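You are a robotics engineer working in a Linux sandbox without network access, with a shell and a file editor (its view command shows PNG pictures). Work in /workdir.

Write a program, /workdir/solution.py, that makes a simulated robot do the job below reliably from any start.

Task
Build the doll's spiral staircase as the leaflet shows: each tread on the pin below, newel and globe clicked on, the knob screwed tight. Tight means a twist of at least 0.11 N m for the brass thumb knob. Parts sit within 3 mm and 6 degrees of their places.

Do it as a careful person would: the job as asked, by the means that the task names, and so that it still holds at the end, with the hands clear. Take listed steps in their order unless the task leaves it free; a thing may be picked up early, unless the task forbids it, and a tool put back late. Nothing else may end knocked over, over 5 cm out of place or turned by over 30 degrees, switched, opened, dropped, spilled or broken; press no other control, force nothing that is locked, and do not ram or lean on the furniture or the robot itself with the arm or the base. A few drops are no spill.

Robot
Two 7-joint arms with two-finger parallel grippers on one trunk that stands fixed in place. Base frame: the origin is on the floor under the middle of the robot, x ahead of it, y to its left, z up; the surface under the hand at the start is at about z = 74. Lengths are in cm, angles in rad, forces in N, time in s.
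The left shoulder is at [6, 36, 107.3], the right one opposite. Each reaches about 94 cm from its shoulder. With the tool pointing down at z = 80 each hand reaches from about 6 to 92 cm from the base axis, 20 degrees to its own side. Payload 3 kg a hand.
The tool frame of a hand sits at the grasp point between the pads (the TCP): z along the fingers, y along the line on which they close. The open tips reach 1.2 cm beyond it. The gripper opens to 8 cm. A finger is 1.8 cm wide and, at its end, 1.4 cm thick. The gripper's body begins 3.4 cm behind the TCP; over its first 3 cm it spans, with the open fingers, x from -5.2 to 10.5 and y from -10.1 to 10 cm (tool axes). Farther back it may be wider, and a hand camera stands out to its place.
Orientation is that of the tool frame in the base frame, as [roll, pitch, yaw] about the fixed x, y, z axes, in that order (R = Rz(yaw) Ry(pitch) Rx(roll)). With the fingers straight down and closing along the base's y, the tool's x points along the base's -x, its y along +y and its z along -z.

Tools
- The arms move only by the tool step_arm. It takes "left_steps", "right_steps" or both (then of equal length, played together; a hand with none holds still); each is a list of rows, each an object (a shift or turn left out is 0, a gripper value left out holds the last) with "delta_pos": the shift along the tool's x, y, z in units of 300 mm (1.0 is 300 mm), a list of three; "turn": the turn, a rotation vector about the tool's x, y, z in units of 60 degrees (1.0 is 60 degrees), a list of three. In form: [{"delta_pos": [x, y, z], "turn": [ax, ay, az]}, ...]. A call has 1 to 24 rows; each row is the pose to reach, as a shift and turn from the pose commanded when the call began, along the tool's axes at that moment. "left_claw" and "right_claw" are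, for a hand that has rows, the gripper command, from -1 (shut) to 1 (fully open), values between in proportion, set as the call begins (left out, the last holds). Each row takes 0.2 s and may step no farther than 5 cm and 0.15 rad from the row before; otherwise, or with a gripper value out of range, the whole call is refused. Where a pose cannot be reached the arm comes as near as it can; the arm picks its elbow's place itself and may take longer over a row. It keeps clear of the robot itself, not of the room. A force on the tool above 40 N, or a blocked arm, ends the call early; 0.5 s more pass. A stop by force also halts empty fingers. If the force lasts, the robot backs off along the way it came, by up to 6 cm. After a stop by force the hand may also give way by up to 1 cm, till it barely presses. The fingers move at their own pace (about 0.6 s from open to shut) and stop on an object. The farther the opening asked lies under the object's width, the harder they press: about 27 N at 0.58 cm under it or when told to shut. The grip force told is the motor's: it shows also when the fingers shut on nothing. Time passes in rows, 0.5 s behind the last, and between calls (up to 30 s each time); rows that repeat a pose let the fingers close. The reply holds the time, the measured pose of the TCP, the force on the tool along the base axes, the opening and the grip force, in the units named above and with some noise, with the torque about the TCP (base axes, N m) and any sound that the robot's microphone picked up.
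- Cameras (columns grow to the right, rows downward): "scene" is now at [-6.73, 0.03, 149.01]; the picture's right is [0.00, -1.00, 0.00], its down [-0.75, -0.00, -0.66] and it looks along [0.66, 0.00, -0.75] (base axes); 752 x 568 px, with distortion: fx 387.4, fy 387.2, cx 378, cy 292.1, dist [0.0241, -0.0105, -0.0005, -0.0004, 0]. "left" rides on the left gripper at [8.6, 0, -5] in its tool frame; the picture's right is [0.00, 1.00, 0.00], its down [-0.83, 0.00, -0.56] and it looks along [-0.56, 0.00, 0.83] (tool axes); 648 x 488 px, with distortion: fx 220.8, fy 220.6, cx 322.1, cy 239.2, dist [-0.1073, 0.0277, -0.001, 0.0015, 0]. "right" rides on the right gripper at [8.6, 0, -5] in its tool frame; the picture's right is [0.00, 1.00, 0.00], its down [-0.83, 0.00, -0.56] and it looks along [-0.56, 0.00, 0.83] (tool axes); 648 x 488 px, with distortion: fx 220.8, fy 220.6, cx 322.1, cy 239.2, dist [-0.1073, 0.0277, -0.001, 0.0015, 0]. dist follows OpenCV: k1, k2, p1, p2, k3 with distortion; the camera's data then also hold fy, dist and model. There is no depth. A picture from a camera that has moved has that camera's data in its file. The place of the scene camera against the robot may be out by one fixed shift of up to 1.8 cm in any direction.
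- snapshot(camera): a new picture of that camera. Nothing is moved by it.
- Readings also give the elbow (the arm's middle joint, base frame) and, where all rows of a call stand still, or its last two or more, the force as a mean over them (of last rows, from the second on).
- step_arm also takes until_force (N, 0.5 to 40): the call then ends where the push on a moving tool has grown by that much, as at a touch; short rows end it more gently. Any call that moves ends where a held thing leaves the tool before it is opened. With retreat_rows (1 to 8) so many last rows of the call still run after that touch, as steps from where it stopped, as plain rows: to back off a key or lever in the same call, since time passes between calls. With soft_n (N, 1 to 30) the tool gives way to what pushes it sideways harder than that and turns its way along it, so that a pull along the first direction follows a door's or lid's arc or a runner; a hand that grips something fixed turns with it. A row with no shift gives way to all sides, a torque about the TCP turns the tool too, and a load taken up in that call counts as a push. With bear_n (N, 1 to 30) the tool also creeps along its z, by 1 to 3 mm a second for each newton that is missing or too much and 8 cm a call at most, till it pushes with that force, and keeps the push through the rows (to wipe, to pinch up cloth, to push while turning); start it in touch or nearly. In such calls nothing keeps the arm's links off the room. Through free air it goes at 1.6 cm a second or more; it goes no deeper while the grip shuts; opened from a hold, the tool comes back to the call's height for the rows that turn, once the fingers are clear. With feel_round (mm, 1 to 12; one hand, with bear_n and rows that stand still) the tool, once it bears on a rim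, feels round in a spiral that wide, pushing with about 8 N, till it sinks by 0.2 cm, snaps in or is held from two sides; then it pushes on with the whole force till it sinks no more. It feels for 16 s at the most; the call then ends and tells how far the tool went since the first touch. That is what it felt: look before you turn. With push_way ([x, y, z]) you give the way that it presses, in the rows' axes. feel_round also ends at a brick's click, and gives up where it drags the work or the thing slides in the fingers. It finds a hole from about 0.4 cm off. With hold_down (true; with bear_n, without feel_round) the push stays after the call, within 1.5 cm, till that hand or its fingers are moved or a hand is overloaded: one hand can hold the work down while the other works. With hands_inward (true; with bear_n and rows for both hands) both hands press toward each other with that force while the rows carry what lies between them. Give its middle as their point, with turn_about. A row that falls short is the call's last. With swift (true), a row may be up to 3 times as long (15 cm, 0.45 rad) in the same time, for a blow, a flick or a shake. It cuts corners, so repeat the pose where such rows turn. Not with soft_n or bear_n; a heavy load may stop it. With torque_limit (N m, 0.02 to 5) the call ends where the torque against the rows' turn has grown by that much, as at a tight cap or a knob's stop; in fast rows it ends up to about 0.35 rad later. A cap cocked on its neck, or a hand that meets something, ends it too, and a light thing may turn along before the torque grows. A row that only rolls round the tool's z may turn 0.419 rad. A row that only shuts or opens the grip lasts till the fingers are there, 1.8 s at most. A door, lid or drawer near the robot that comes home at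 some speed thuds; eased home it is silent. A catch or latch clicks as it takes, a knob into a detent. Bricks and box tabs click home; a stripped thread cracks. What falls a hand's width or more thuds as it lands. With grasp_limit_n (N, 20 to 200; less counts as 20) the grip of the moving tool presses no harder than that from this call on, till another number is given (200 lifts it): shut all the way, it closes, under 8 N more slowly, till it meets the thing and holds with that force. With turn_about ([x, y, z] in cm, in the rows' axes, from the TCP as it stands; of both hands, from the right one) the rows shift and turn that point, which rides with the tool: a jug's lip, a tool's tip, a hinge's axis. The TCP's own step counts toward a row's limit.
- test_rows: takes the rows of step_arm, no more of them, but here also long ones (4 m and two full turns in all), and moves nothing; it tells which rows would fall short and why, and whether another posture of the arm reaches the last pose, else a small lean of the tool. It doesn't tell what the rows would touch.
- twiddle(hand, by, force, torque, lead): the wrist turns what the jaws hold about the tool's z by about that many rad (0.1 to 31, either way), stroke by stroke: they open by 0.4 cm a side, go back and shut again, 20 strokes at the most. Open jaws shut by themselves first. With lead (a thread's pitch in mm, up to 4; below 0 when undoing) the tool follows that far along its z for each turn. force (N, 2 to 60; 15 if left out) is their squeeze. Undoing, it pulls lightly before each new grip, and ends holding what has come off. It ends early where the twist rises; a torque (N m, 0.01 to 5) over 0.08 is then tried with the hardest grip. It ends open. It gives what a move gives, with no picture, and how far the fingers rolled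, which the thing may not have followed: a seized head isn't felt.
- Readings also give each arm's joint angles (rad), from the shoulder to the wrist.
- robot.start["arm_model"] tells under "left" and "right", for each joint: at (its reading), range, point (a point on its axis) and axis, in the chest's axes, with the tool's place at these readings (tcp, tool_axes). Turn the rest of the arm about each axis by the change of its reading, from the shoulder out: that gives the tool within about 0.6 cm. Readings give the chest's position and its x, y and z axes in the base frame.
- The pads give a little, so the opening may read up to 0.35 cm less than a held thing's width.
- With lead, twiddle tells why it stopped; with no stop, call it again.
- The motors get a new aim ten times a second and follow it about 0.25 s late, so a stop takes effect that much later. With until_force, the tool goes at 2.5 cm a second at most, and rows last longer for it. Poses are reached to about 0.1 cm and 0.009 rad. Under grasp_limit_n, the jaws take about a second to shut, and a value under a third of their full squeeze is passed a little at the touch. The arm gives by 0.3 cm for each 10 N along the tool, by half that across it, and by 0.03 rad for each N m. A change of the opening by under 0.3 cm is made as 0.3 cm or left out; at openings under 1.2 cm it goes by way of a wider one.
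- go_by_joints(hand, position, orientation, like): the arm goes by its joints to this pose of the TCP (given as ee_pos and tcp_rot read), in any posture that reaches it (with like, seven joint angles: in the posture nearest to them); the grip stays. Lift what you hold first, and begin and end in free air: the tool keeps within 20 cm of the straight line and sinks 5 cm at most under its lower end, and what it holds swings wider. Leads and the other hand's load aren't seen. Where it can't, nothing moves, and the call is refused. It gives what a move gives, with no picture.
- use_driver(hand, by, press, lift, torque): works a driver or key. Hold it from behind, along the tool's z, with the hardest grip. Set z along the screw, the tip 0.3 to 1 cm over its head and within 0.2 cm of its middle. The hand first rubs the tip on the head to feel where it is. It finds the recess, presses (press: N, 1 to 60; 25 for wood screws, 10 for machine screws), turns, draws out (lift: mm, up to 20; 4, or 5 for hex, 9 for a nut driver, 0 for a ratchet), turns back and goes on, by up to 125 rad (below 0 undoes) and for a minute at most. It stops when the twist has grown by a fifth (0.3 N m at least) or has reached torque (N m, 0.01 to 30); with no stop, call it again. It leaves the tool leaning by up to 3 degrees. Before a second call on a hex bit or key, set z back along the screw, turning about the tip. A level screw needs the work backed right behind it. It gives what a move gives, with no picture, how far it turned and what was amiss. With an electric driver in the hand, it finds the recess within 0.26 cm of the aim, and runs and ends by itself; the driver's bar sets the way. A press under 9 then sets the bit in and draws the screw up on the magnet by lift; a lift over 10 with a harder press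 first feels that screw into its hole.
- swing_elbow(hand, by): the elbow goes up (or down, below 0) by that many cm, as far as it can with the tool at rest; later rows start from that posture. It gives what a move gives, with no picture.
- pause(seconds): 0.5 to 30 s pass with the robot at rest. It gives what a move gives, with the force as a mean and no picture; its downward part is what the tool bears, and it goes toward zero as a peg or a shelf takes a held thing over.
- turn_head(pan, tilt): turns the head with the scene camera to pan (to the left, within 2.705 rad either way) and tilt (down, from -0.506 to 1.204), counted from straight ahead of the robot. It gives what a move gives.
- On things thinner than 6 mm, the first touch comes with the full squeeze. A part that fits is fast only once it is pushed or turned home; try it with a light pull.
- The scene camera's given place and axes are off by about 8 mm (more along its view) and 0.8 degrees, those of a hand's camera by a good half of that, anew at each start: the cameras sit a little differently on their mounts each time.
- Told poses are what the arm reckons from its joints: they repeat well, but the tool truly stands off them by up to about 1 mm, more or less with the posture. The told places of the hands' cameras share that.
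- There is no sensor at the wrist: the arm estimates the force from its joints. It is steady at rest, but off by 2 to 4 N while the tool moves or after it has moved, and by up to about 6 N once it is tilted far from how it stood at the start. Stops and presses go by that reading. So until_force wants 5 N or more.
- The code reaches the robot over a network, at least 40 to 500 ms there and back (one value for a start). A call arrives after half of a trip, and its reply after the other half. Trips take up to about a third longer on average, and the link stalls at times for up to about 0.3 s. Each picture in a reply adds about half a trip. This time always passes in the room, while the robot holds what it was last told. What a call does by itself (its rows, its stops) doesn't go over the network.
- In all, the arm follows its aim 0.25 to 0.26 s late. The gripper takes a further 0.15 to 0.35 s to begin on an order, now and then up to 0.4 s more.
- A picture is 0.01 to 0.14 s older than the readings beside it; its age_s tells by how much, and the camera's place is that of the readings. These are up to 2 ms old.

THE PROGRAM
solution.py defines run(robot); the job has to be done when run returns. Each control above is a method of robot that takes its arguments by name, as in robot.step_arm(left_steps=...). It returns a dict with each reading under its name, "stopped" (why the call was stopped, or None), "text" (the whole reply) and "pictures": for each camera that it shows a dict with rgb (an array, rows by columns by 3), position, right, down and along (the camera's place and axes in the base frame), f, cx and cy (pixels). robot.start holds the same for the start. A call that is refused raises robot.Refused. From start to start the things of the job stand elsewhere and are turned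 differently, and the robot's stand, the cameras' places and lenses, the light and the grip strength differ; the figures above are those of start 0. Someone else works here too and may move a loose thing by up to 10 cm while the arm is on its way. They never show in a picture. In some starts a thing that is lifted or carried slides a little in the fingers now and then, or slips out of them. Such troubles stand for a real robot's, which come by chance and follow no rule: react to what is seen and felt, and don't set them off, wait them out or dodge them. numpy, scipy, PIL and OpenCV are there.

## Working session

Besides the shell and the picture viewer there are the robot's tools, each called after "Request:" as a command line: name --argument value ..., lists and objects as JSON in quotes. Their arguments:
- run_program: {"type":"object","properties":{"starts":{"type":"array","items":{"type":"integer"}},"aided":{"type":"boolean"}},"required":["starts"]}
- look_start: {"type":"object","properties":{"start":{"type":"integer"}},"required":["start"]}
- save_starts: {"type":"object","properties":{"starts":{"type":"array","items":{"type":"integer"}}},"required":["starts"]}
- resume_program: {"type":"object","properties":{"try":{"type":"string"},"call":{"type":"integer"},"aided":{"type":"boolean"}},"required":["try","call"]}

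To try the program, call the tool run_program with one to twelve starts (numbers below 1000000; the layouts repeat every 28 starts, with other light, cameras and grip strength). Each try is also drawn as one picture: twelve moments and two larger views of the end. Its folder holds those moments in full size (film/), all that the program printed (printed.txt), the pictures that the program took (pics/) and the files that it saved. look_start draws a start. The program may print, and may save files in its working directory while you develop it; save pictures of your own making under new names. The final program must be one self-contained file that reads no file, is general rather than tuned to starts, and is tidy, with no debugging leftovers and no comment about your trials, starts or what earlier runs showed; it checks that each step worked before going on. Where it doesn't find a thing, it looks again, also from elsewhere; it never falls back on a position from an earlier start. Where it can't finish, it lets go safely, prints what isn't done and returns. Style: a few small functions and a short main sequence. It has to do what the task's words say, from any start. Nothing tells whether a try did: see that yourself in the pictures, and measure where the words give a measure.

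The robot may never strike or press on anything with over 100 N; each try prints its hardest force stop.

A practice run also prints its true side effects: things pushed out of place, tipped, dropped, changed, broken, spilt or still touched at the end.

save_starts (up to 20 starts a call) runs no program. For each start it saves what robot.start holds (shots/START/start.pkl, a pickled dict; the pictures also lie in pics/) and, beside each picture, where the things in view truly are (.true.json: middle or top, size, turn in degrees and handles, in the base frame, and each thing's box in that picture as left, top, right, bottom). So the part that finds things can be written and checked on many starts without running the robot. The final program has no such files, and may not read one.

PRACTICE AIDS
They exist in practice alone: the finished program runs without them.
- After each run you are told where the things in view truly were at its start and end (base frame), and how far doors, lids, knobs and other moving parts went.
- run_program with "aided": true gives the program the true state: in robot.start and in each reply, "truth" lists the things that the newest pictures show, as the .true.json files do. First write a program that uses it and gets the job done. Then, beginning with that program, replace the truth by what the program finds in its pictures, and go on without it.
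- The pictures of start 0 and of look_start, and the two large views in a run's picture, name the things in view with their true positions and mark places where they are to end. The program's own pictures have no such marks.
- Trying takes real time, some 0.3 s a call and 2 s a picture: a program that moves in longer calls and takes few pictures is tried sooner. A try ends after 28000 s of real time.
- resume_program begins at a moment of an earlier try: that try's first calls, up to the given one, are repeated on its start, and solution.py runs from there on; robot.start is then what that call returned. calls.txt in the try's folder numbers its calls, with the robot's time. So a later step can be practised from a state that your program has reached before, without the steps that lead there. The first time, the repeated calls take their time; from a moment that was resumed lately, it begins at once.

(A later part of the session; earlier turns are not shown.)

```bash
cd /workdir && cat src/p6_arm.py src/p7_room.py
```

```text
# ---------------------------------------------------------------- arms

EASY_POSTURE = np.array([0.0, 0.2, 0.0, 1.9, 0.0, 1.0, 0.0])
EMPTY = 0.15


def eased(length):
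    """Shares of a move that is `length` full-speed rows long, with a soft start and stop."""
    count = int(np.ceil(1.6 * length)) + 1
    return (1 - np.cos(np.linspace(0, np.pi, count + 1)[1:])) / 2


def line(start, goal, shares):
    spin = turn_vector(start[:3, :3].T @ goal[:3, :3])
    return [pose(start[:3, 3] + s * (goal[:3, 3] - start[:3, 3]), start[:3, :3] @ turn(s * spin))
            for s in shares]


def smooth_line(start, goal, pace=4.5):
    """The rows of a straight move, of at most `pace` cm each."""
    distance, angle = apart(start, goal)
    return line(start, goal, eased(max(distance / pace, angle / 8)))


def rows_from(start, path):
    steps = [inverse(start) @ goal for goal in path]
    return [{"delta_pos": (step[:3, 3] / 30).tolist(),
             "turn": (turn_vector(step[:3, :3]) / (np.pi / 3)).tolist()} for step in steps]


class Arm:
    """One arm: its readings, its kinematics, its moves and its camera."""

    def __init__(self, robot, hand):
        self.robot, self.hand = robot, hand
        self.mount, self.cast = np.zeros(6), np.ones(3)
        self.side = 1 if hand == "left" else -1
        # The part in the fingers, its pose in the tool's frame, and the opening that frees it.
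        self.load, self.held, self.wide = None, None, 8.0
        self.heard = ""
        model = robot.start["arm_model"][hand]
        chest = pose(robot.start["chest position"], np.transpose(robot.start["chest axes"]))
        self.rest, self.limits = np.array(model["at"]), np.array(model["range"])
        self.pivots = carry(chest, model["point"])
        self.hinges = unit(np.array(model["axis"]) @ chest[:3, :3].T)
        self.rest_tool = chest @ pose(model["tcp"], np.transpose(model["tool_axes"]))
        self.read(robot.start)

    def read(self, reply):
        angles = reply[self.hand + "_tcp_rot"]
        self.aim = self.pose = pose(reply[self.hand + "_ee_pos"], Rotation.from_euler("xyz", angles).as_matrix())
        self.joints = np.array(reply[self.hand + "_joint angles"])
        self.opening = reply[self.hand + "_grip_width"]
        self.heard += reply["text"].partition("heard:")[2]
        if "blocked" in (reply.get("stopped") or ""):
            raise Trouble(f"the {self.hand} arm has met something")
        if self.load and self.opening < EMPTY:
            name, self.load = self.load.model.name, None
            raise Trouble(f"the {name} has slipped out of the fingers")
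        return reply

    def call(self, control, **arguments):
        try:
            return self.read(getattr(self.robot, control)(**arguments))
        except self.robot.Refused as refusal:
            raise Trouble(f"the {self.hand} arm refused a move ({refusal})") from refusal

    def to_hold(self, target, height=0.0):
        """The tool's pose that puts the held part at, or some height over, a target."""
        return moved(target, height * UP) @ inverse(self.held)

    def height_over(self, target):
        return (self.pose @ self.held)[2, 3] - target[2, 3]

    def forward(self, joints):
        """Tool poses, and the places and axes of the joints, for rows of joint angles."""
        frame = np.tile(np.eye(4), (len(joints), 1, 1))
        pivots, hinges = [], []
        for pivot, hinge, angle in zip(self.pivots, self.hinges, (joints - self.rest).T):
            pivots.append(frame[:, :3, :3] @ pivot + frame[:, :3, 3])
            hinges.append(frame[:, :3, :3] @ hinge)
            step = np.tile(np.eye(4), (len(joints), 1, 1))
            step[:, :3, :3] = turn(angle[:, None] * hinge)
            step[:, :3, 3] = pivot - step[:, :3, :3] @ pivot
            frame = frame @ step
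        return frame @ self.rest_tool, np.stack(pivots, 1), np.stack(hinges, 1)

    def postures(self, goals):
        """Elbow-up joint angles for tool poses."""
        goals = np.reshape(goals, (-1, 4, 4))
        joints = np.tile(EASY_POSTURE, (len(goals), 1))
        towards = goals[:, :3, 3] - 20 * goals[:, :3, 2] - self.pivots[0]
        joints[:, 0] = joints[:, 2] = np.arctan2(towards[:, 1], towards[:, 0]) * self.hinges[0, 2] / 2
        for _ in range(25):
            tools, pivots, hinges = self.forward(joints)
            error = np.c_[goals[:, :3, 3] - tools[:, :3, 3], 30 * np.cross(tools[:, :3, 2], goals[:, :3, 2])]
            pointing = hinges - (hinges @ tools[:, :3, 2:3]) * tools[:, None, :3, 2]
            effect = np.concatenate([np.cross(hinges, tools[:, None, :3, 3] - pivots), 30 * pointing], 2)
            effect = effect[:, :6]
            push = np.linalg.solve(effect.transpose(0, 2, 1) @ effect + 4 * np.eye(6), error[..., None])
            step = (effect @ push)[..., 0]
            joints[:, :6] += step / np.maximum(1, 2 * np.abs(step).max(1, keepdims=True))
            joints = np.clip(joints, *self.limits.T)
            joints[:, 3] = np.maximum(joints[:, 3], 0.5)
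        tools, pivots, hinges = self.forward(joints)
        roll = np.arctan2(np.sum(np.cross(tools[:, :3, 0], goals[:, :3, 0]) * hinges[:, 6], 1),
                          np.sum(tools[:, :3, 0] * goals[:, :3, 0], 1))
        middle = self.limits[6].mean()
        joints[:, 6] = middle + np.radians(wrap(np.degrees(roll - middle)))
        return joints

    def track(self, joints, path):
        """The joint angles with which the arm follows a path from a posture: it always moves them least."""
        trail = []
        for goal in path:
            for _ in range(2):
                (at,), (pivots,), (hinges,) = self.forward(joints[None])
                effect = np.c_[np.cross(hinges, at[:3, 3] - pivots), 30 * hinges]
                error = np.r_[goal[:3, 3] - at[:3, 3], 30 * turn_vector(goal[:3, :3] @ at[:3, :3].T)]
                step = effect @ np.linalg.solve(effect.T @ effect + np.eye(6), error)
                joints = np.clip(joints + step, *self.limits.T)
            trail.append(joints)
        return np.array(trail)

    def limbs(self, joints, goals):
        """Points along the forearm and the wrist, and the reach to spare in cm, for postures that are meant for tool poses."""
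        tools, pivots, hinges = self.forward(joints)
        miss = np.linalg.norm((goals - tools)[:, :3] * [20, 20, 20, 1], axis=(1, 2))
        stretch = np.linalg.norm(self.pivots[3] - self.pivots[0]) + np.linalg.norm(self.pivots[4] - self.pivots[3])
        spare = stretch - np.linalg.norm(pivots[:, 4] - pivots[:, 0], axis=1)
        to_limit = np.minimum(joints - self.limits[:, 0], self.limits[:, 1] - joints).min(1)
        forearm = np.linspace(pivots[:, 3], pivots[:, 4], 9, axis=1)
        side_plate = forearm[:, 4:] - self.side * hinges[:, 5:6] * np.linspace(3, 7.5, 5)[:, None]
        wrist = pivots[:, 4:5] + 4.4 * self.side * np.cross(hinges[:, 5:6], hinges[:, 6:])
        return np.concatenate([forearm, side_plate, wrist], 1), np.minimum(spare, 15 * (to_limit - 0.1)) - miss

    def follow(self, path, opening=None, **options):
        """Runs through a path; the last reply tells if it was stopped."""
        if opening is not None:
            options[self.hand + "_claw"] = float(np.clip(opening / 4 - 1, -1, 1))
        for first in range(0, len(path), 23):
            chunk = path[max(first - 1, 0):first + 23]
            reply = self.call("step_arm", **{self.hand + "_steps": rows_from(self.aim, chunk)}, **options)
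            distance, angle = apart(self.pose, chunk[-1])
            if reply["stopped"] or distance > 1.0 or angle > 5:
                break
            if distance < 0.15 and angle < 0.8:
                self.aim = line(chunk[-1], self.pose, [0.25])[0]
        return reply

    def check_arrival(self, reply, goal):
        distance, angle = apart(self.pose, goal)
        if reply["stopped"] or distance > 0.5 or angle > 3:
            raise Trouble(f"the {self.hand} arm fell short on its way ({reply['stopped'] or 'out of reach'})")

    def run(self, *corners):
        """Moves straight from corner to corner, in free air."""
        legs = [leg for leg in zip((self.aim, *corners), corners) if max(apart(*leg)) > 0.2]
        if legs:
            path = [step for leg in legs for step in smooth_line(*leg)] + [corners[-1]]
            self.check_arrival(self.follow(path), corners[-1])

    def swing(self, goal, posture):
        """Goes by the joints to a pose and a posture, and tells if the robot agreed to that."""
        angles = Rotation.from_matrix(goal[:3, :3]).as_euler("xyz")
        try:
            reply = self.robot.go_by_joints(hand=self.hand, position=goal[:3, 3].tolist(),
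                                            orientation=angles.tolist(), like=posture.tolist())
        except self.robot.Refused:
            return False
        self.check_arrival(self.read(reply), goal)
        return True

    def glide(self, goal, pace=4.5, **options):
        """Moves straight, by at most `pace` cm a row."""
        return self.follow(smooth_line(self.aim, goal, pace) + [goal], **options)

    def grip(self, opening):
        return self.follow([self.aim], opening)

    def view(self):
        reply = self.robot.snapshot(camera=self.hand)
        view = View(reply["pictures"][self.hand], self.hand, self.pose, self.opening)
        return view.correct(self.mount).balance(self.cast)




# ---------------------------------------------------------------- room to move

TABLE_Z, MAT_HEIGHT = 74.0, 0.9
MAT = np.array([(-21.2, -38.8), (10.1, 38.8)])
# Middle and half size, in the tool's frame, of the gripper's body, its camera and the wrist.
BODY = [((0, 0, -7.2), (2.0, 10.2, 3.8)), ((0, 0, -9.5), (3.2, 10.2, 1.5)), ((-4.0, 0, -6.6), (1.3, 1.6, 1.8)),
        ((6.4, 0, -6.8), (4.4, 2.0, 2.2)), ((0, 0, -20), (4.6, 4.6, 9)), ((0, -6.5, -14), (3.5, 3.2, 3))]
LINK_RADIUS = 6.0


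class Thing:
    """A part, and where it is thought to be."""

    def __init__(self, model, at, placed=False):
        self.model, self.pose, self.placed = model, at, placed

    @property
    def cloud(self):
        return carry(self.pose, self.model.cloud)

    @property
    def middle(self):
        return carry(self.pose, self.model.middle)


def box_corners(boxes):
    signs = np.array(list(itertools.product((-1, 1), repeat=3)))
    return np.concatenate([np.array(middle) + signs * half for middle, half in boxes])


def box_gaps(tools, boxes, points):
    """For each tool pose, the least distance between boxes that ride on it and some points."""
    middles, halves = np.float32(boxes).transpose(1, 0, 2)
    gaps = []
    for at in tools:
        local = np.float32((points - at[:3, 3]) @ at[:3, :3])
        x, y, z = local.T
        local = local[(np.abs(x - 2.7) < 11.2) & (np.abs(y) < 13.3) & (z < 4.3), None]
        outside = np.maximum(np.abs(local - middles) - halves, 0)
        gaps.append(np.sqrt(np.einsum("ijk,ijk->ij", outside, outside).min(initial=9)))
    return np.array(gaps)


def ride(tools, points):
    """Points of the tool's frame, for each of several tool poses."""
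    return points @ tools[:, :3, :3].transpose(0, 2, 1) + tools[:, None, :3, 3]


class Room:
    """The robot, the base of the staircase and the parts around it."""

    def __init__(self, robot):
        self.robot = robot
        self.arms = [Arm(robot, hand) for hand in HANDS]
        self.arms[0].other, self.arms[1].other = self.arms[::-1]
        self.floor, self.things, self.finished = None, [], []
        # Spots on the mat that are not flat.
        self.pegs = np.zeros((0, 3))
        # Scores of grasps worked out so far, and the grasps that have failed in the present step.
        self.known, self.setbacks = {}, []

    def on_floor(self, point):
        return self.floor @ shift(*point)

    def track_floor(self, views, guess=None):
        """Follows the floor, which is loose, with all that is built on it; gives the change."""
        floor = floor_near(views, self.floor if guess is None else guess)
        change = np.eye(4) if floor is None else floor @ inverse(self.floor)
        self.floor = change @ self.floor
        for thing in self.things:
            thing.pose = change @ thing.pose if thing.placed else thing.pose
        return change

    def among(self, things):
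        """The same room with other parts in it."""
        room = copy.copy(self)
        room.things = list(things)
        return room

    def level(self, points):
        """The height of the table, the mat or the floor under some points."""
        flat = carry(inverse(self.floor), points)[..., :2]
        on_mat = np.all((flat > MAT[0]) & (flat < MAT[1]), -1)
        below = np.where(chequer(flat) != 0, 0, FLOOR_HEIGHT - MAT_HEIGHT * on_mat)
        return self.floor[2, 3] - below

    def wall_gaps(self, points):
        """How far points are from the leaflet behind the floor, the back shelf and the side wall."""
        x, y, z = np.moveaxis(carry(inverse(self.floor), points), -1, 0)
        leaflet = np.maximum.reduce([(12.5 + 0.42 * z - x) * 0.92, np.abs(y) - 26, z - 27.5])
        return np.minimum.reduce([leaflet, 32 - x, y + 68])

    def lacks(self, model):
        return KIT[model] - sum(thing.model is model for thing in self.things)

    def admit(self, thing):
        """Adds a part that was found, unless the kit has no more of them or its room is taken."""
        shared = [np.mean(cKDTree(other.cloud).query(thing.cloud)[0] < 0.45) for other in self.things]
        if self.lacks(thing.model) and max(shared, default=0) < 0.2:
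            self.things.append(thing)

    def fixtures(self):
        """Points on the rod, the ring and the floor's rim."""
        along = np.linspace(-4, 4, 25)
        rim = np.array([point for a in along for b in (-4, 4) for point in ((a, b, 0), (b, a, 0))]) * [*SQUARE, 0]
        return carry(self.floor, np.concatenate([rim, ROD.cloud + ROD_FOOT, RING.cloud + RING_FOOT]))

    def obstacles(self, arm, skip):
        """Points on the base, the parked other hand and all parts but one."""
        clouds = [self.fixtures(), carry(self.parking(arm.other), box_corners(BODY))]
        return np.concatenate(clouds + [thing.cloud for thing in self.things if thing is not skip])

    def threaded(self, at):
        """How far down the rod a part at some pose is; 0 if it is not on it."""
        x, y, z = (inverse(self.on_floor(ROD_FOOT)) @ at)[:3, 3]
        return max(ROD_LENGTH - z, 0) * (np.hypot(x, y) < 0.7)

    def shoulder_gaps(self, points):
        """How far points are from the foot and the shoulder of either arm."""
        distance = np.min([np.linalg.norm((points - arm.pivots[0])[..., :2], axis=-1) for arm in self.arms], 0)
        return distance - np.interp(points[..., 2] - self.arms[0].pivots[0, 2], (-20, -8, 12, 30), (10, 15, 15, 10))

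    def margins(self, arm, tools, opening, grasped=None, with_load=True, joints=None):
        """The gap round an arm and its reach to spare at tool poses; the fingers may be near a part to be grasped."""
        tools, fingers = np.array(tools), finger_boxes(opening)
        points = self.obstacles(arm, arm.load)
        links, spare = arm.limbs(arm.postures(tools) if joints is None else joints, tools)
        tips, body = ride(tools, box_corners(fingers)), ride(tools, box_corners(BODY))
        tree = cKDTree(points)
        gaps = [box_gaps(tools, BODY + fingers, points), self.shoulder_gaps(body).min(1),
                8 * (tips[..., 2] - self.level(tips) - 0.05).min(1), (body[..., 2] - self.level(body)).min(1),
                self.wall_gaps(np.concatenate([tips, body], 1)).min(1),
                np.minimum(self.wall_gaps(links), tree.query(links, distance_upper_bound=12)[0]).min(1) - LINK_RADIUS]
        if arm.load and with_load:
            load = ride(tools @ arm.held, arm.load.model.cloud)
            gaps += [self.wall_gaps(load).min(1), tree.query(load, distance_upper_bound=4)[0].min(1)]
        if grasped:
            gaps.append(3 * box_gaps(tools, BODY + fingers, grasped.cloud))
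        return np.minimum.reduce(gaps), spare

    def reach(self, arm, goal):
        """Takes a hand to a goal, and tells if there was a clear way."""
        return Trip(self, arm, goal).go()

    def travel(self, arm, goal):
        if not self.reach(arm, goal):
            raise Trouble(f"no clear way for the {arm.hand} arm")

    def parking(self, arm):
        return tool((68, self.floor[1, 3] + 46 * arm.side, TABLE_Z + 34), 180)

    def is_parked(self, arm):
        return apart(arm.pose, self.parking(arm))[0] < 1

    def park(self, arm):
        """Takes a hand out of the way, to its own side; if need be the robot finds the way itself."""
        goal = self.parking(arm)
        if not (self.is_parked(arm) or self.reach(arm, goal)):
            arm.glide(moved(arm.pose, 8 * UP), 1.0, until_force=10)
            if not arm.swing(goal, arm.postures(goal)[0]):
                raise Trouble(f"the {arm.hand} arm cannot get out of the way")


class Trip:
    """A move through free air that ends in the posture with which the goal was planned."""

    def __init__(self, room, arm, goal):
        self.room, self.arm, self.goal = room, arm, goal
        self.posture, self.ends = arm.postures(goal)[0], np.array([arm.pose, goal])
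        margins = np.array(room.margins(arm, self.ends, arm.opening, joints=np.array([arm.joints, self.posture])))
        self.end_margins = np.minimum(0.7 * margins, margins - 0.1)

    def is_clear(self, tools, joints):
        """Whether the arm keeps a gap and some reach to spare; less will do near an end that is itself tight."""
        away = np.linalg.norm(tools[:, None, :2, 3] - self.ends[:, :2, 3], axis=2)
        wanted = np.minimum((self.end_margins[:, None] + 0.15 * away).min(2), [[2.0], [0.2]])
        return np.all(np.array(self.room.margins(self.arm, tools, self.arm.opening, joints=joints)) > wanted)

    def straight(self, joints, start, end):
        """The posture at the end of a straight move, if that is clear."""
        distance, angle = apart(start, end)
        if max(distance, angle) < 0.2:
            return joints
        path = np.array(line(start, end, np.linspace(0, 1, int(distance / 2.5 + angle / 12) + 3)[1:]))
        trail = self.arm.track(joints, path)
        return trail[-1] if self.is_clear(path, trail) else None

    def suits(self, joints, wanted):
        """Whether a posture is near enough to another; with the upper arm upright, joints 1 and 3 act as one."""
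        if joints is None:
            return False
        off = joints - wanted
        off[[0, 2]] = off[0] + off[2], off[0] * np.sin(wanted[1])
        return np.abs(off).max() < 0.15 + 0.1 * np.clip(self.end_margins[0, 1], 0, 2)

    def swings(self, joints, wanted):
        """Postures a short swing apart that lead to another without sagging; none if that way is not clear."""
        arm = self.arm
        stops = np.linspace(joints, wanted, int(np.abs(wanted - joints).max() / 1.3) + 2)
        tools = arm.forward(stops)[0]
        tools[:, 2, 3] = np.maximum(tools[:, 2, 3], np.linspace(*tools[[0, -1], 2, 3], len(stops)))
        stops = np.array([arm.track(stop, [at, at])[-1] for stop, at in zip(stops, tools)])
        trail = np.concatenate([np.linspace(a, b, int(np.abs(b - a).sum() / 0.2) + 3)[1:]
                                for a, b in zip(stops, stops[1:])])
        return stops[1:] if self.is_clear(arm.forward(trail)[0], trail) else stops[:0]

    def crossings(self):
        """Poses over the hand and over the goal between which to cross, the low and direct ones first."""
        arm, goal = self.arm, self.goal
        hanging = 1 + goal[2, 3] - carry(goal @ arm.held, arm.load.model.cloud)[:, 2].min() if arm.load else 3.0
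        home = arm.pivots[0] + [45, 0, 0]
        for height in np.arange(max(self.ends[:, 2, 3].min(), TABLE_Z + 10 + hanging), TABLE_Z + 50, 4):
            for pull in (0, 0.2, 0.6):
                yield [moved(end, pull * (home - end[:3, 3]) * [1, 1, 0] + max(height - end[2, 3], 0) * UP)
                       for end in (arm.pose, goal)]

    def go(self):
        """Moves straight, or else up, across and down; across by the joints where a line would wind the arm."""
        arm, goal = self.arm, self.goal
        if self.suits(self.straight(arm.joints, arm.pose, goal), self.posture):
            arm.run(goal)
            return True
        for over_hand, over_goal in self.crossings():
            risen = self.straight(arm.joints, arm.pose, over_hand)
            poised = None if risen is None else self.straight(self.posture, goal, over_goal)
            if poised is None:
                continue
            if self.suits(self.straight(risen, over_hand, over_goal), poised):
                arm.run(over_hand, over_goal, goal)
                return True
            stops = self.swings(risen, poised)
            if len(stops):
                arm.run(over_hand)
                if all(map(arm.swing, [*arm.forward(stops)[0][:-1], over_goal], stops)):
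                    arm.run(goal)
                    return True
        return False
```

```bash
cd /workdir && cat src/p7s_search.py src/p8_plan.py
```

```text
# ---------------------------------------------------------------- finding the loose parts

CELL, LAYER, LAYERS, BORDER = 0.3, 0.5, 14, 22
SEARCHED = ((-26, 22), (-54, 54))
LEVEL = ((0.4, 0.4, 0.05), (FIXED, FIXED, 0.15))
KIT = {LANDING: 1, TREAD: 11, TOPIARY: 1, NEWEL: 1, KNOB: 1, GLOBE: 1, COLLAR: 1}
LEANS = {TOPIARY: (0, 90), NEWEL: (0, 90), KNOB: (0, 40, 90, 135), GLOBE: (0,), COLLAR: (0, 45, 90)}


def attitudes(model):
    """The ways in which a part can rest, with its middle over the origin."""
    if model.round:
        rests = [about("y", angle) for angle in LEANS[model]]
    else:
        hull, downs = ConvexHull(model.points).equations, [-UP]
        depths = -(hull[:, :3] @ model.cloud.mean(0) + hull[:, 3])
        for normal, depth in zip(hull[:, :3], depths):
            if depth <= depths[hull[:, :3] @ normal > 0.95].min() and max(downs @ normal) < 0.95:
                downs.append(normal)
        rests = [pose(axes=turn_onto(down, -UP)) for down in downs]
    for rest in rests:
        rest = moved(rest, -np.r_[carry(rest, model.middle)[:2], carry(rest, model.points)[:, 2].min()])
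        for angle in range(0, 360, 15 if not model.round else 30 if lean(rest) > 1 else 360):
            yield about("z", angle) @ rest


def colour_volume(room, views):
    """Layers of cells over the ground, and for each colour how much each cell looks like it."""
    x, y = np.meshgrid(*(np.arange(*span, CELL) for span in SEARCHED), indexing="ij")
    ground = carry(room.floor, np.stack([x, y, 0 * x], -1))
    ground[..., 2] = room.level(ground)
    cells = np.concatenate([ground + (layer + 0.5) * LAYER * UP for layer in range(LAYERS)])
    sums, total = dict.fromkeys(COLOURS, 0.0), 1e-5
    for view in views:
        rows, cols = view.rgb.shape[:2]
        coarse = np.mgrid[4:cols:8, 4:rows:8].T
        clear = in_sight(view, view.eye + 30 * view.rays(coarse)).reshape(coarse.shape[:2])
        clear = cv2.resize(cv2.erode(np.float32(clear), None), (cols, rows))
        pixels = view.project(cells)
        weight = sample(clear, pixels) / np.float32(np.sum((cells - view.eye) ** 2, -1))
        total = total + weight
        sums = {colour: sums[colour] + weight * sample(likeness(view.smooth, colour), pixels) for colour in COLOURS}
    volume = {colour: (sums[colour] / total).reshape(LAYERS, *x.shape) for colour in COLOURS}
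    # Beside the mat a part may also stick out at the mat's height.
    beside = ground[..., 2] < ground[..., 2].min() + 0.1
    for values in volume.values():
        values[:-2] = np.maximum(values[:-2], values[2:] * beside)
    return cells.reshape(LAYERS, *ground.shape), volume


def resemblance(volume, model, attitude):
    """For each ground cell, how much more of the part's colours show within it than around it."""
    scores, shares = [], []
    for colour, inner in model.bulk.items():
        inner = carry(attitude, inner)
        around = (inner[:, None] + polar(0.9, np.arange(0, 360, 45))).reshape(-1, 3)
        around = thinned(around[cKDTree(inner[:, :2]).query(around[:, :2])[0] > 0.75], 0.9)
        rows, cols = np.array(volume[colour].shape[1:]) - 2 * BORDER
        means = []
        for points in (inner, around):
            layers = np.clip(points[:, 2] // LAYER, 0, LAYERS - 1).astype(int)
            corners = np.clip(np.rint(points[:, :2] / CELL).astype(int) + BORDER, 0, 2 * BORDER)
            means.append(sum(volume[colour][layer, row:row + rows, col:col + cols]
                             for layer, (row, col) in zip(layers, corners)) / len(points))
        scores.append(means[0] - means[1])
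        shares.append(len(inner))
    return np.average(scores, 0, shares)


def grounded(room, model, at):
    """A pose set down on the ground and, where it overhangs a step, also tipped over that."""
    cloud = carry(at, model.cloud)
    foot = cloud[cloud[:, 2] < cloud[:, 2].min() + 0.3]
    centre, levels = foot.mean(0), room.level(foot)
    slope = np.linalg.lstsq((foot - centre)[:, :2], levels - levels.mean(), rcond=0.1)[0]
    for tip in [np.zeros(3), np.cross([*slope, 0], UP)][:1 + (np.ptp(levels) > 0)]:
        tipped = pose(centre, turn(tip)) @ pose(-centre) @ at
        cloud = carry(tipped, model.cloud)
        yield moved(tipped, (room.level(cloud) - cloud[:, 2]).max() * UP)


def candidates(room, ground, volume, model, rests):
    """Likely spots for a part, the likeliest first, each with its score and some rough poses."""
    scores = np.float32([resemblance(volume, model, rest) for rest in rests])
    best = scores.max(0) * (room.wall_gaps(ground) > 0)
    leans = np.round([lean(rest) for rest in rests])
    while best.max() > 0.1:
        distance = np.linalg.norm(ground - ground[np.unravel_index(best.argmax(), best.shape)], axis=2)
        near = distance < 2.6
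        local = scores[:, near]
        ranked = np.argsort(-local.max(1))[:len(rests) if model.round else 16]
        chosen = [k for angle in np.unique(leans) for k in ranked[leans[ranked] == angle][:4]]
        rough = [pose(ground[near][local[k].argmax()], room.floor[:3, :3]) @ rests[k] for k in chosen]
        yield best.max(), [at for guess in rough for at in grounded(room, model, guess)]
        best[distance < (2.6 if model.round else 4.5)] = 0


def best_of(views, model, guesses, reaches):
    return max([fit(views, model, guess, (0.8, 0.3), reaches) for guess in guesses], key=lambda found: found[1])


def best_attitude(views, model, at):
    """Which way a small part lies. Its outline hardly tells, so each edge of its hole or its tip counts."""
    def evidence(weights):
        return np.sum(weights - 0.3)

    centre = model.cloud.mean(0)
    turns = [about("z", facing) @ about("y", angle) for angle in range(0, 181, 30)
             for facing in range(0, 360, 30 if angle % 180 else 360)]
    found = [fit(views, model, pose(carry(at, centre)) @ turned @ pose(-centre), (0.5, 0.3 if lean(turned) else FIXED),
                 (6, 4, 3, 2), evidence) for turned in turns]
    best, _ = max(found, key=lambda entry: entry[1] + 4 * len(views) * (lean(entry[0]) < 1))
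    if model is COLLAR and best[:3, 2] @ (UP + at[:3, 2]) < 0:
        best = best @ pose(2 * model.middle) @ about("x", 180)
    return pose(best[:3, 3], turn_onto(at[:3, 2], best[:3, 2]) @ at[:3, :3])


def best_fit(room, views, model, guesses):
    """The best outline fit from several rough poses; a part that stands flat is set level."""
    middle = carry(guesses[0], model.middle[None])
    views = [view for view in views if in_sight(view, middle)[0]]
    views = sorted(views, key=lambda view: np.linalg.norm(view.eye - middle))[:7]
    at, quality = best_of(views[:4], model, guesses, WIDE[1:5])
    if model in SMALL and quality > GOOD_FIT / 2:
        at = best_attitude(views[:5], model, at)
    # The balusters can also match one place too far round.
    angles = (0,) if model.round else (-7, 0, 7)
    at, quality = best_of(views, model, [at @ about("z", angle) for angle in angles], WIDE[2:])
    flat, *overhanging = grounded(room, model, pose(at[:3, 3]) @ about("z", heading(at)))
    if lean(at) < (5 if overhanging else 20) and apart(at, flat)[0] < 0.6:
        return fit(views, model, flat, LEVEL, WIDE[2:])
    return at, quality


def find_parts(room, views):
    """Adds to the room's things the parts of the kit that it lacks, as far as the views show them."""
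    cells, colours = colour_volume(room, views)
    for fallen in (False, False, True):
        known = np.concatenate([room.fixtures()] + [thing.cloud for thing in room.things])
        free = cKDTree(known).query(cells, distance_upper_bound=1.2)[0] > 1.2
        volume = {colour: np.pad(values * free, [(0, 0)] + [(BORDER, BORDER)] * 2, "edge") for colour, values in colours.items()}
        offers = []
        for model in filter(room.lacks, KIT):
            rests = [rest for rest in attitudes(model) if fallen or model.round or lean(rest) < 1]
            spots = candidates(room, cells[0] - LAYER / 2 * UP, volume, model, rests)
            for score, guesses in itertools.islice(spots, room.lacks(model) + 3):
                at, quality = best_fit(room, views, model, guesses)
                offers += [(quality + score / 2, Thing(model, at))] * int(quality > GOOD_FIT)
        for _, thing in sorted(offers, key=lambda offer: -offer[0]):
            room.admit(thing)


# Where the hand cameras look from, in the floor's frame and mirrored for the right hand: x, y, z, facing, tilt.
LOOKOUTS = [(-25, 38, 24, 180, 0), (-12, 38, 24, 180, 0), (-2, 32, 24, 180, 0), (-12, 19, 24, 180, 0),
            (-25, 19, 24, 180, 0), (-28, 2, 22, 180, 0), (-18, 4, 21, 170, 0), (-18, 0, 34, 180, 25),
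            (-6, 18, 34, 110, 30), (-2, 21, 21, 95, 5)]
MORE_LOOKOUTS = [(-30, 48, 22, 170, 10), (-16, 50, 22, 170, 10), (-3, 46, 22, 170, 0), (2, 36, 22, 110, 15),
                 (-14, 30, 22, 150, 25), (-22, 26, 20, 120, 25), (-24, 8, 19, 180, 20), (-8, 10, 34, 180, 15)]


def survey(room, lookouts):
    """Pictures from those lookouts that each hand can reach."""
    views = []
    for arm in room.arms:
        room.park(arm.other)
        arm.grip(8)
        for x, y, z, facing, tilt in lookouts:
            goal = room.floor @ tool((x, arm.side * y, z), arm.side * facing, tilt) @ shift(*-CAMERA)
            if np.min(room.margins(arm, [goal], 8)) > 2.5 and room.reach(arm, goal):
                views.append(arm.view())
    return views


def take_stock(room, views, place=None):
    """Finds all the loose parts anew; one may be on its way into a place."""
    for more in ([], MORE_LOOKOUTS):
        views = views + survey(room, more) if more else views
        room.things = [thing for thing in room.things if thing.placed]
        if place:
            at, quality = best_fit(room, views, place.model, place.on_the_way())
            if quality > GOOD_FIT + 0.05 and np.linalg.norm((at - place.pose)[:2, 3]) < 0.6:
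                room.admit(Thing(place.model, at))
        find_parts(room, views)
        if not any(map(room.lacks, KIT)):
            break


def look_again(room, place):
    """Finds the floor and the loose parts anew."""
    views = survey(room, LOOKOUTS)
    if floor_near(views, room.floor) is None:
        room.track_floor(views, max((spot_floor(view, TABLE_Z) for view in views), key=lambda found: found[0])[1])
    room.track_floor(views)
    take_stock(room, views, place)


def find_floor(room):
    """Draws the hands back and finds the floor roughly, turning the head if need be."""
    for arm in room.arms:
        raised = moved(arm.pose, max(TABLE_Z + 34 - arm.pose[2, 3], 0) * UP)
        arm.run(raised, tool((52, 42 * arm.side, TABLE_Z + 34), 180))
    for pan in (0.0, 0.5, -0.5):
        room.robot.turn_head(pan=pan, tilt=0.85)
        score, floor = spot_floor(View(room.robot.snapshot(camera="scene")["pictures"]["scene"]), TABLE_Z)
        if score > 0.3:
            return floor
    raise Trouble("the chequered floor is not in sight")


def get_bearings(room):
    """Finds the floor, calibrates the hand cameras on it and finds the parts."""
    room.floor = find_floor(room)
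    views = survey(room, LOOKOUTS)
    try:
        room.floor, mounts = calibrate(views, TABLE_Z)
    except Trouble:
        views += survey(room, MORE_LOOKOUTS)
        room.floor, mounts = calibrate(views, TABLE_Z)
    for arm in room.arms:
        own = [view for view in views if view.hand == arm.hand]
        arm.mount, arm.cast = mounts[arm.hand], colour_cast(own, room.floor)
        for view in own:
            view.balance(arm.cast)
    take_stock(room, views)
    # The newel comes standing on a peg.
    room.pegs = np.reshape([thing.pose[:3, 3] for thing in room.things if thing.model is NEWEL], (-1, 3))




# ---------------------------------------------------------------- choosing a grasp

LOOK_HEIGHT = 7.0
CLICKING, FASTENED = (NEWEL, GLOBE), (NEWEL, GLOBE, KNOB)
# Scores of a grasp: about the gap round the hand in cm, and up to 1 more for reach to spare.
FAIR, SCANT, AMPLE = 0.9, 1.2, 2.1


class Grasp:
    """Where the tool sits on a part, how wide the part is there, and how unwelcome that hold is."""

    def __init__(self, kind, site, tilt, back, width, cost):
        self.pose = site @ tool((0, 0, 0), 0, tilt) @ shift(z=-back)
        self.kind, self.tilt, self.width, self.cost = kind, tilt, width, cost
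        self.opening = width + 1.7


def rail_grasps(degrees):
    site = about("z", degrees) @ shift(RAIL_RADIUS - 0.05, 0, rail_height(min(degrees, 30)) - 0.1)
    return [Grasp("rail", site @ about("z", facing), tilt, 0.0, 0.36, abs(tilt - 35) / 150)
            for facing in (-90, 90) for tilt in (-55, -45, -30, -15, 0, 15, 30, 45, 55, 65)]


def hub_grasps(degrees):
    square = [Grasp("hub", about("z", degrees + facing) @ shift(z=1.1), tilt, 0.6, 1.84, 0.8)
              for facing in (0, 180) for tilt in range(-60, 61, 20)]
    return square + [Grasp("hub", about("z", degrees + facing) @ shift(z=1.35), tilt, 0.6, 1.84, 1.2)
                     for facing in (-35, 35, 145, 215) for tilt in (-25, 0, 25)]


def waist_grasps(height, width, backs):
    return [Grasp("waist", shift(z=height), tilt, back, width, abs(tilt) / 50 + back / 2)
            for tilt in range(-90, 91, 15) for back in backs]


GRASPS = {TREAD: rail_grasps(22.5) + hub_grasps(15),
          LANDING: rail_grasps(22.5) + rail_grasps(37.5) + hub_grasps(30),
          TOPIARY: waist_grasps(2.9, 2.36, (0, 0.7)), NEWEL: waist_grasps(4.1, 1.22, (0, 0.8)),
          GLOBE: waist_grasps(0.95, 1.74, (0.5, 0.8)), COLLAR: waist_grasps(1.0, 1.76, (0.5, 0.8)) + waist_grasps(1.5, 1.76, (0.4,)),
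          KNOB: waist_grasps(0.85, 2.42, (0.55,)) + waist_grasps(1.15, 2.42, (0.78,))}
GRASPS = {model: sorted(grasps, key=lambda grasp: grasp.cost) for model, grasps in GRASPS.items()}


def backed(at, distance):
    """A tool's pose drawn between up and back, the way that open fingers slide off a part."""
    return moved(at, distance * unit(UP - at[2, 1] * at[:3, 1] - 0.5 * at[:3, 2]))


def ease(room, arm, thing, grasp, at, rise=0.0):
    """How roomy a grasp is on a part at a pose, and that pose, turned as suits best if the part is round.

    The hand must also be free while it lifts the part by `rise`.
    """
    key = (arm, thing, grasp, at.tobytes(), rise, *room.things)
    if key in room.known:
        return room.known[key]
    options = at @ np.array([about("z", angle) for angle in range(0, 360, 15 if thing.model.round else 360)])
    tools = options @ grasp.pose
    others = room.among(other for other in room.things if other is not thing)
    stages = [backed(t, height) for height in (0, 3, LOOK_HEIGHT) for t in tools]
    stages += [moved(t, height * UP) for height in np.arange(rise, 2, -4) for t in tools]
    margins = others.margins(arm, stages, grasp.opening, Thing(thing.model, at))
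    margins = np.reshape(margins, (2, -1, len(options)))
    # A hand that draws back from a place need not get all the way up.
    margins[1, 2] += 2 * (rise > 0)
    gap, spare = margins.min(1)
    score = np.minimum(gap, 1.5) + np.minimum(spare, 6) / 6 + 0.05 * np.minimum(gap, 3) + 0.01 * np.minimum(spare, 15)
    score -= 0.04 * max(-arm.side * at[1, 3] - 13, 0)
    score[(gap < 0.35) | (spare < 0.5)] = -np.inf
    room.known[key] = score.max(), options[score.argmax()]
    return room.known[key]


class Plan:
    """One arm taking one part from its start to a target."""

    def __init__(self, score, arm, thing, grasp, start, place, target):
        self.score, self.arm, self.thing, self.grasp = score, arm, thing, grasp
        self.start, self.place, self.target = start, place, target


def score_of(plan):
    return plan.score if plan else -np.inf


class Place:
    """Where on the floor a part is to go, the pin, ring or rod that guides it there, and the grasps that suit."""

    def __init__(self, room, model, seat, guide=None, allowed=lambda grasp: True):
        self.room, self.model, self.seat, self.guide = room, model, seat, guide
        self.grasps = list(filter(allowed, GRASPS[model]))
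        self.rise = carry(guide.pose, guide.model.points)[:, 2].max() - seat[2, 3] if guide else 0.0

    @property
    def pose(self):
        return self.room.floor @ self.seat

    def loose(self):
        """The parts that could go here."""
        return [thing for thing in self.room.things if thing.model is self.model and not thing.placed]

    def is_filled(self):
        """Whether a part sits here; a loose one that only has to rest here then counts as placed."""
        for thing in self.room.things:
            distance, angle = apart(thing.pose, self.pose)
            seated = distance < 0.45 and (lean(thing.pose) if self.model.round else angle) < 5
            if thing.model is self.model and (thing.placed if self.model in FASTENED else seated):
                thing.placed = True
                return True
        return False

    def on_the_way(self):
        """Rough poses of a part that was lost on its way down into this place."""
        return [self.pose @ shift(z=height) @ about("z", angle) for height in np.arange(0, self.rise, 0.8)
                for angle in ((0,) if self.model.round else (0, -12, 12))]

    def plan(self, things):
        """The roomiest way to bring one of some like parts here, if there is any."""
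        best = None
        for grasp, arm in itertools.product(self.grasps, self.room.arms):
            if best and best.score > 2.5 - grasp.cost:
                break
            for thing in things:
                at_start, start = ease(self.room, arm, thing, grasp, thing.pose, self.room.threaded(thing.pose))
                if 0.9 * at_start + 0.28 - grasp.cost > score_of(best):
                    at_target, target = ease(self.room, arm, things[0], grasp, self.pose, self.rise + 1)
                    score = 0.8 * min(at_start, at_target) + 0.1 * (at_start + at_target) - grasp.cost
                    score -= 0.4 * self.room.setbacks.count((arm, grasp))
                    if score > score_of(best):
                        best = Plan(score, arm, thing, grasp, start, self, target)
        return best


def standing_places(room, model, count):
    """Upright poses for a part at some well-spaced spots on the mat, the emptiest first."""
    spots = carry(room.floor, [(x, y, MAT_HEIGHT - FLOOR_HEIGHT) for x in (-15.5, -11, -6, 0)
                               for y in range(-30, 31, 3) if x < -15 or abs(y) > 17])
    loads = [arm.load for arm in room.arms]
    taken = np.concatenate([room.fixtures(), room.pegs] + [thing.cloud for thing in room.things if thing not in loads])
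    space = cKDTree(taken[:, :2]).query(spots[:, :2])[0]
    chosen = []
    for index in np.argsort(-np.minimum(space, 13) + 0.03 * np.abs(spots[:, 1] - room.floor[1, 3])):
        spaced = all(np.linalg.norm(spots[index] - spot) > 10 for spot in chosen)
        if spaced and space[index] > (3.5 if model.round else 5.5):
            chosen.append(spots[index])
    return [pose(spot) @ about("z", angle) @ shift(*-model.middle[:2])
            for spot in chosen[:count] for angle in range(0, 360, 45)]


def plan_to(room, things, at):
    """A way to bring one of some like parts to a pose on the mat."""
    return Place(room, things[0].model, inverse(room.floor) @ at).plan(things)


def plan_stopover(room, things, onward, count=4):
    """A way to stand one of some like parts on the mat, at a spot that `onward` scores well."""
    model, best = things[0].model, None
    spots = [(onward(Thing(model, at)), at) for at in standing_places(room, model, count)[::8 if model.round else 1]]
    for score, at in sorted(spots, key=lambda spot: -spot[0])[:8]:
        if score <= score_of(best):
            break
        plan = plan_to(room, things, at)
        if plan:
            plan.score = min(plan.score + 0.5, score)
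            best = max(best, plan, key=score_of)
    return best


def plan_way(room, things, place):
    """The best way to bring one of some like parts to a place: directly, or by a stopover on the mat."""
    direct = place.plan(things)
    if score_of(direct) > FAIR:
        return direct
    stopover = plan_stopover(room, things, lambda thing: score_of(place.plan([thing])))
    return stopover if score_of(stopover) > score_of(direct) + 0.3 else direct


def best_grasp(room, thing, at, grasps, rise=0.0, ample=2.5):
    """The score of the roomiest grasp on a part at a pose, or of an ample one, and the tool's pose for it."""
    best = -1.0, None
    for grasp, arm in itertools.product(grasps, room.arms):
        if best[0] < min(ample, 2.5 - grasp.cost):
            score, turned = ease(room, arm, thing, grasp, at, rise)
            best = (score - grasp.cost, turned @ grasp.pose) if score - grasp.cost > best[0] else best
    return best


def access(room, thing):
    """How roomy it will be to pick a part up once the staircase stands, up to a score that is ample."""
    grasps, ample = [grasp for grasp in GRASPS[thing.model] if grasp.cost < 0.9], AMPLE - 0.5 * thing.model.round
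    return min(best_grasp(room.among(room.finished), thing, thing.pose, grasps, 0, ample)[0], ample)


def hand_gap(hands, thing):
    """How far a part is from a hand on its way down to some poses."""
    stages = [backed(hand, height) for hand in hands for height in (0, 3, LOOK_HEIGHT)]
    return box_gaps(stages, BODY + finger_boxes(4), thing.cloud).min(initial=3)


def plan_aside(room, thing, hands=()):
    """A way to move a part to a spot where it will be easy to get at, and clear of some poses of a hand."""
    def roomy(stood):
        return access(room, stood) if hand_gap(hands, stood) > 2 and access(room, stood) > SCANT + 0.2 else -np.inf

    return plan_stopover(room, [thing], roomy, 6)


def plan_clearing(room, place):
    """A way to move aside a loose part that badly hampers the hand, at a place or at the part that goes there."""
    bare = room.among(thing for thing in room.things if thing.placed)
    for thing in place.loose():
        ends = [(thing, place.pose, place.grasps, place.rise + 1), (thing, thing.pose, GRASPS[thing.model])]
        ideal = [best_grasp(bare, *end) for end in ends]
        cramped = [hand for end, (score, hand) in zip(ends, ideal)
                   if best_grasp(room, *end, ample=SCANT)[0] < min(score - 0.4, SCANT)]
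        others = [other for other in room.things if not other.placed and other is not thing]
        for other in sorted(others, key=lambda other: hand_gap(cramped, other)):
            if hand_gap(cramped, other) < 1.5:
                plan = plan_aside(room, other, [hand for _, hand in ideal if hand is not None])
                if plan:
                    return plan
    return None


def plan_roll(room, thing):
    """A way to lay a fallen part down nearer to upright, where one grasp cannot turn it all the way."""
    tipped = [at @ about("y", lean(thing.pose) - 45) for at in standing_places(room, thing.model, 2)[::2]]
    plans = [plan_to(room, [thing], next(grounded(room, thing.model, at))) for at in tipped]
    return max(plans, key=score_of, default=None)


def plan_rescue(room, place):
    """A way to move aside a part that is needed late and that the staircase would shut in."""
    for thing in room.things:
        late = thing.model in (LANDING, COLLAR, KNOB) and thing.model is not place.model and not thing.placed
        if late and access(room, thing) < SCANT:
            aside = plan_aside(room, thing)
            if score_of(aside) > access(room, thing) + 0.6:
                return aside
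    return None


def choose(room, place):
    """The next move toward filling a place; of like parts, those that will be hard to get at go first."""
    loose = place.loose()
    if not loose:
        raise Trouble(f"no loose {place.model.name} is in sight")
    room.known.clear()
    threaded = [thing for thing in loose if room.threaded(thing.pose)]
    plan = threaded and plan_way(room, threaded, place) or plan_rescue(room, place)
    if plan:
        return plan
    for low, high in ((-1, SCANT), (SCANT, AMPLE), (AMPLE, np.inf)):
        things = [thing for thing in loose if low <= access(room, thing) < high]
        if things and score_of(plan) < FAIR:
            plan = max(plan, plan_way(room, things, place), key=score_of)
    if score_of(plan) < FAIR:
        plan = plan_clearing(room, place) or plan
    if not plan and place.model.round and lean(loose[0].pose) > 60:
        plan = plan_roll(room, loose[0])
    if not plan:
        raise Trouble(f"the fingers cannot get at the {place.model.name}")
    return plan
```

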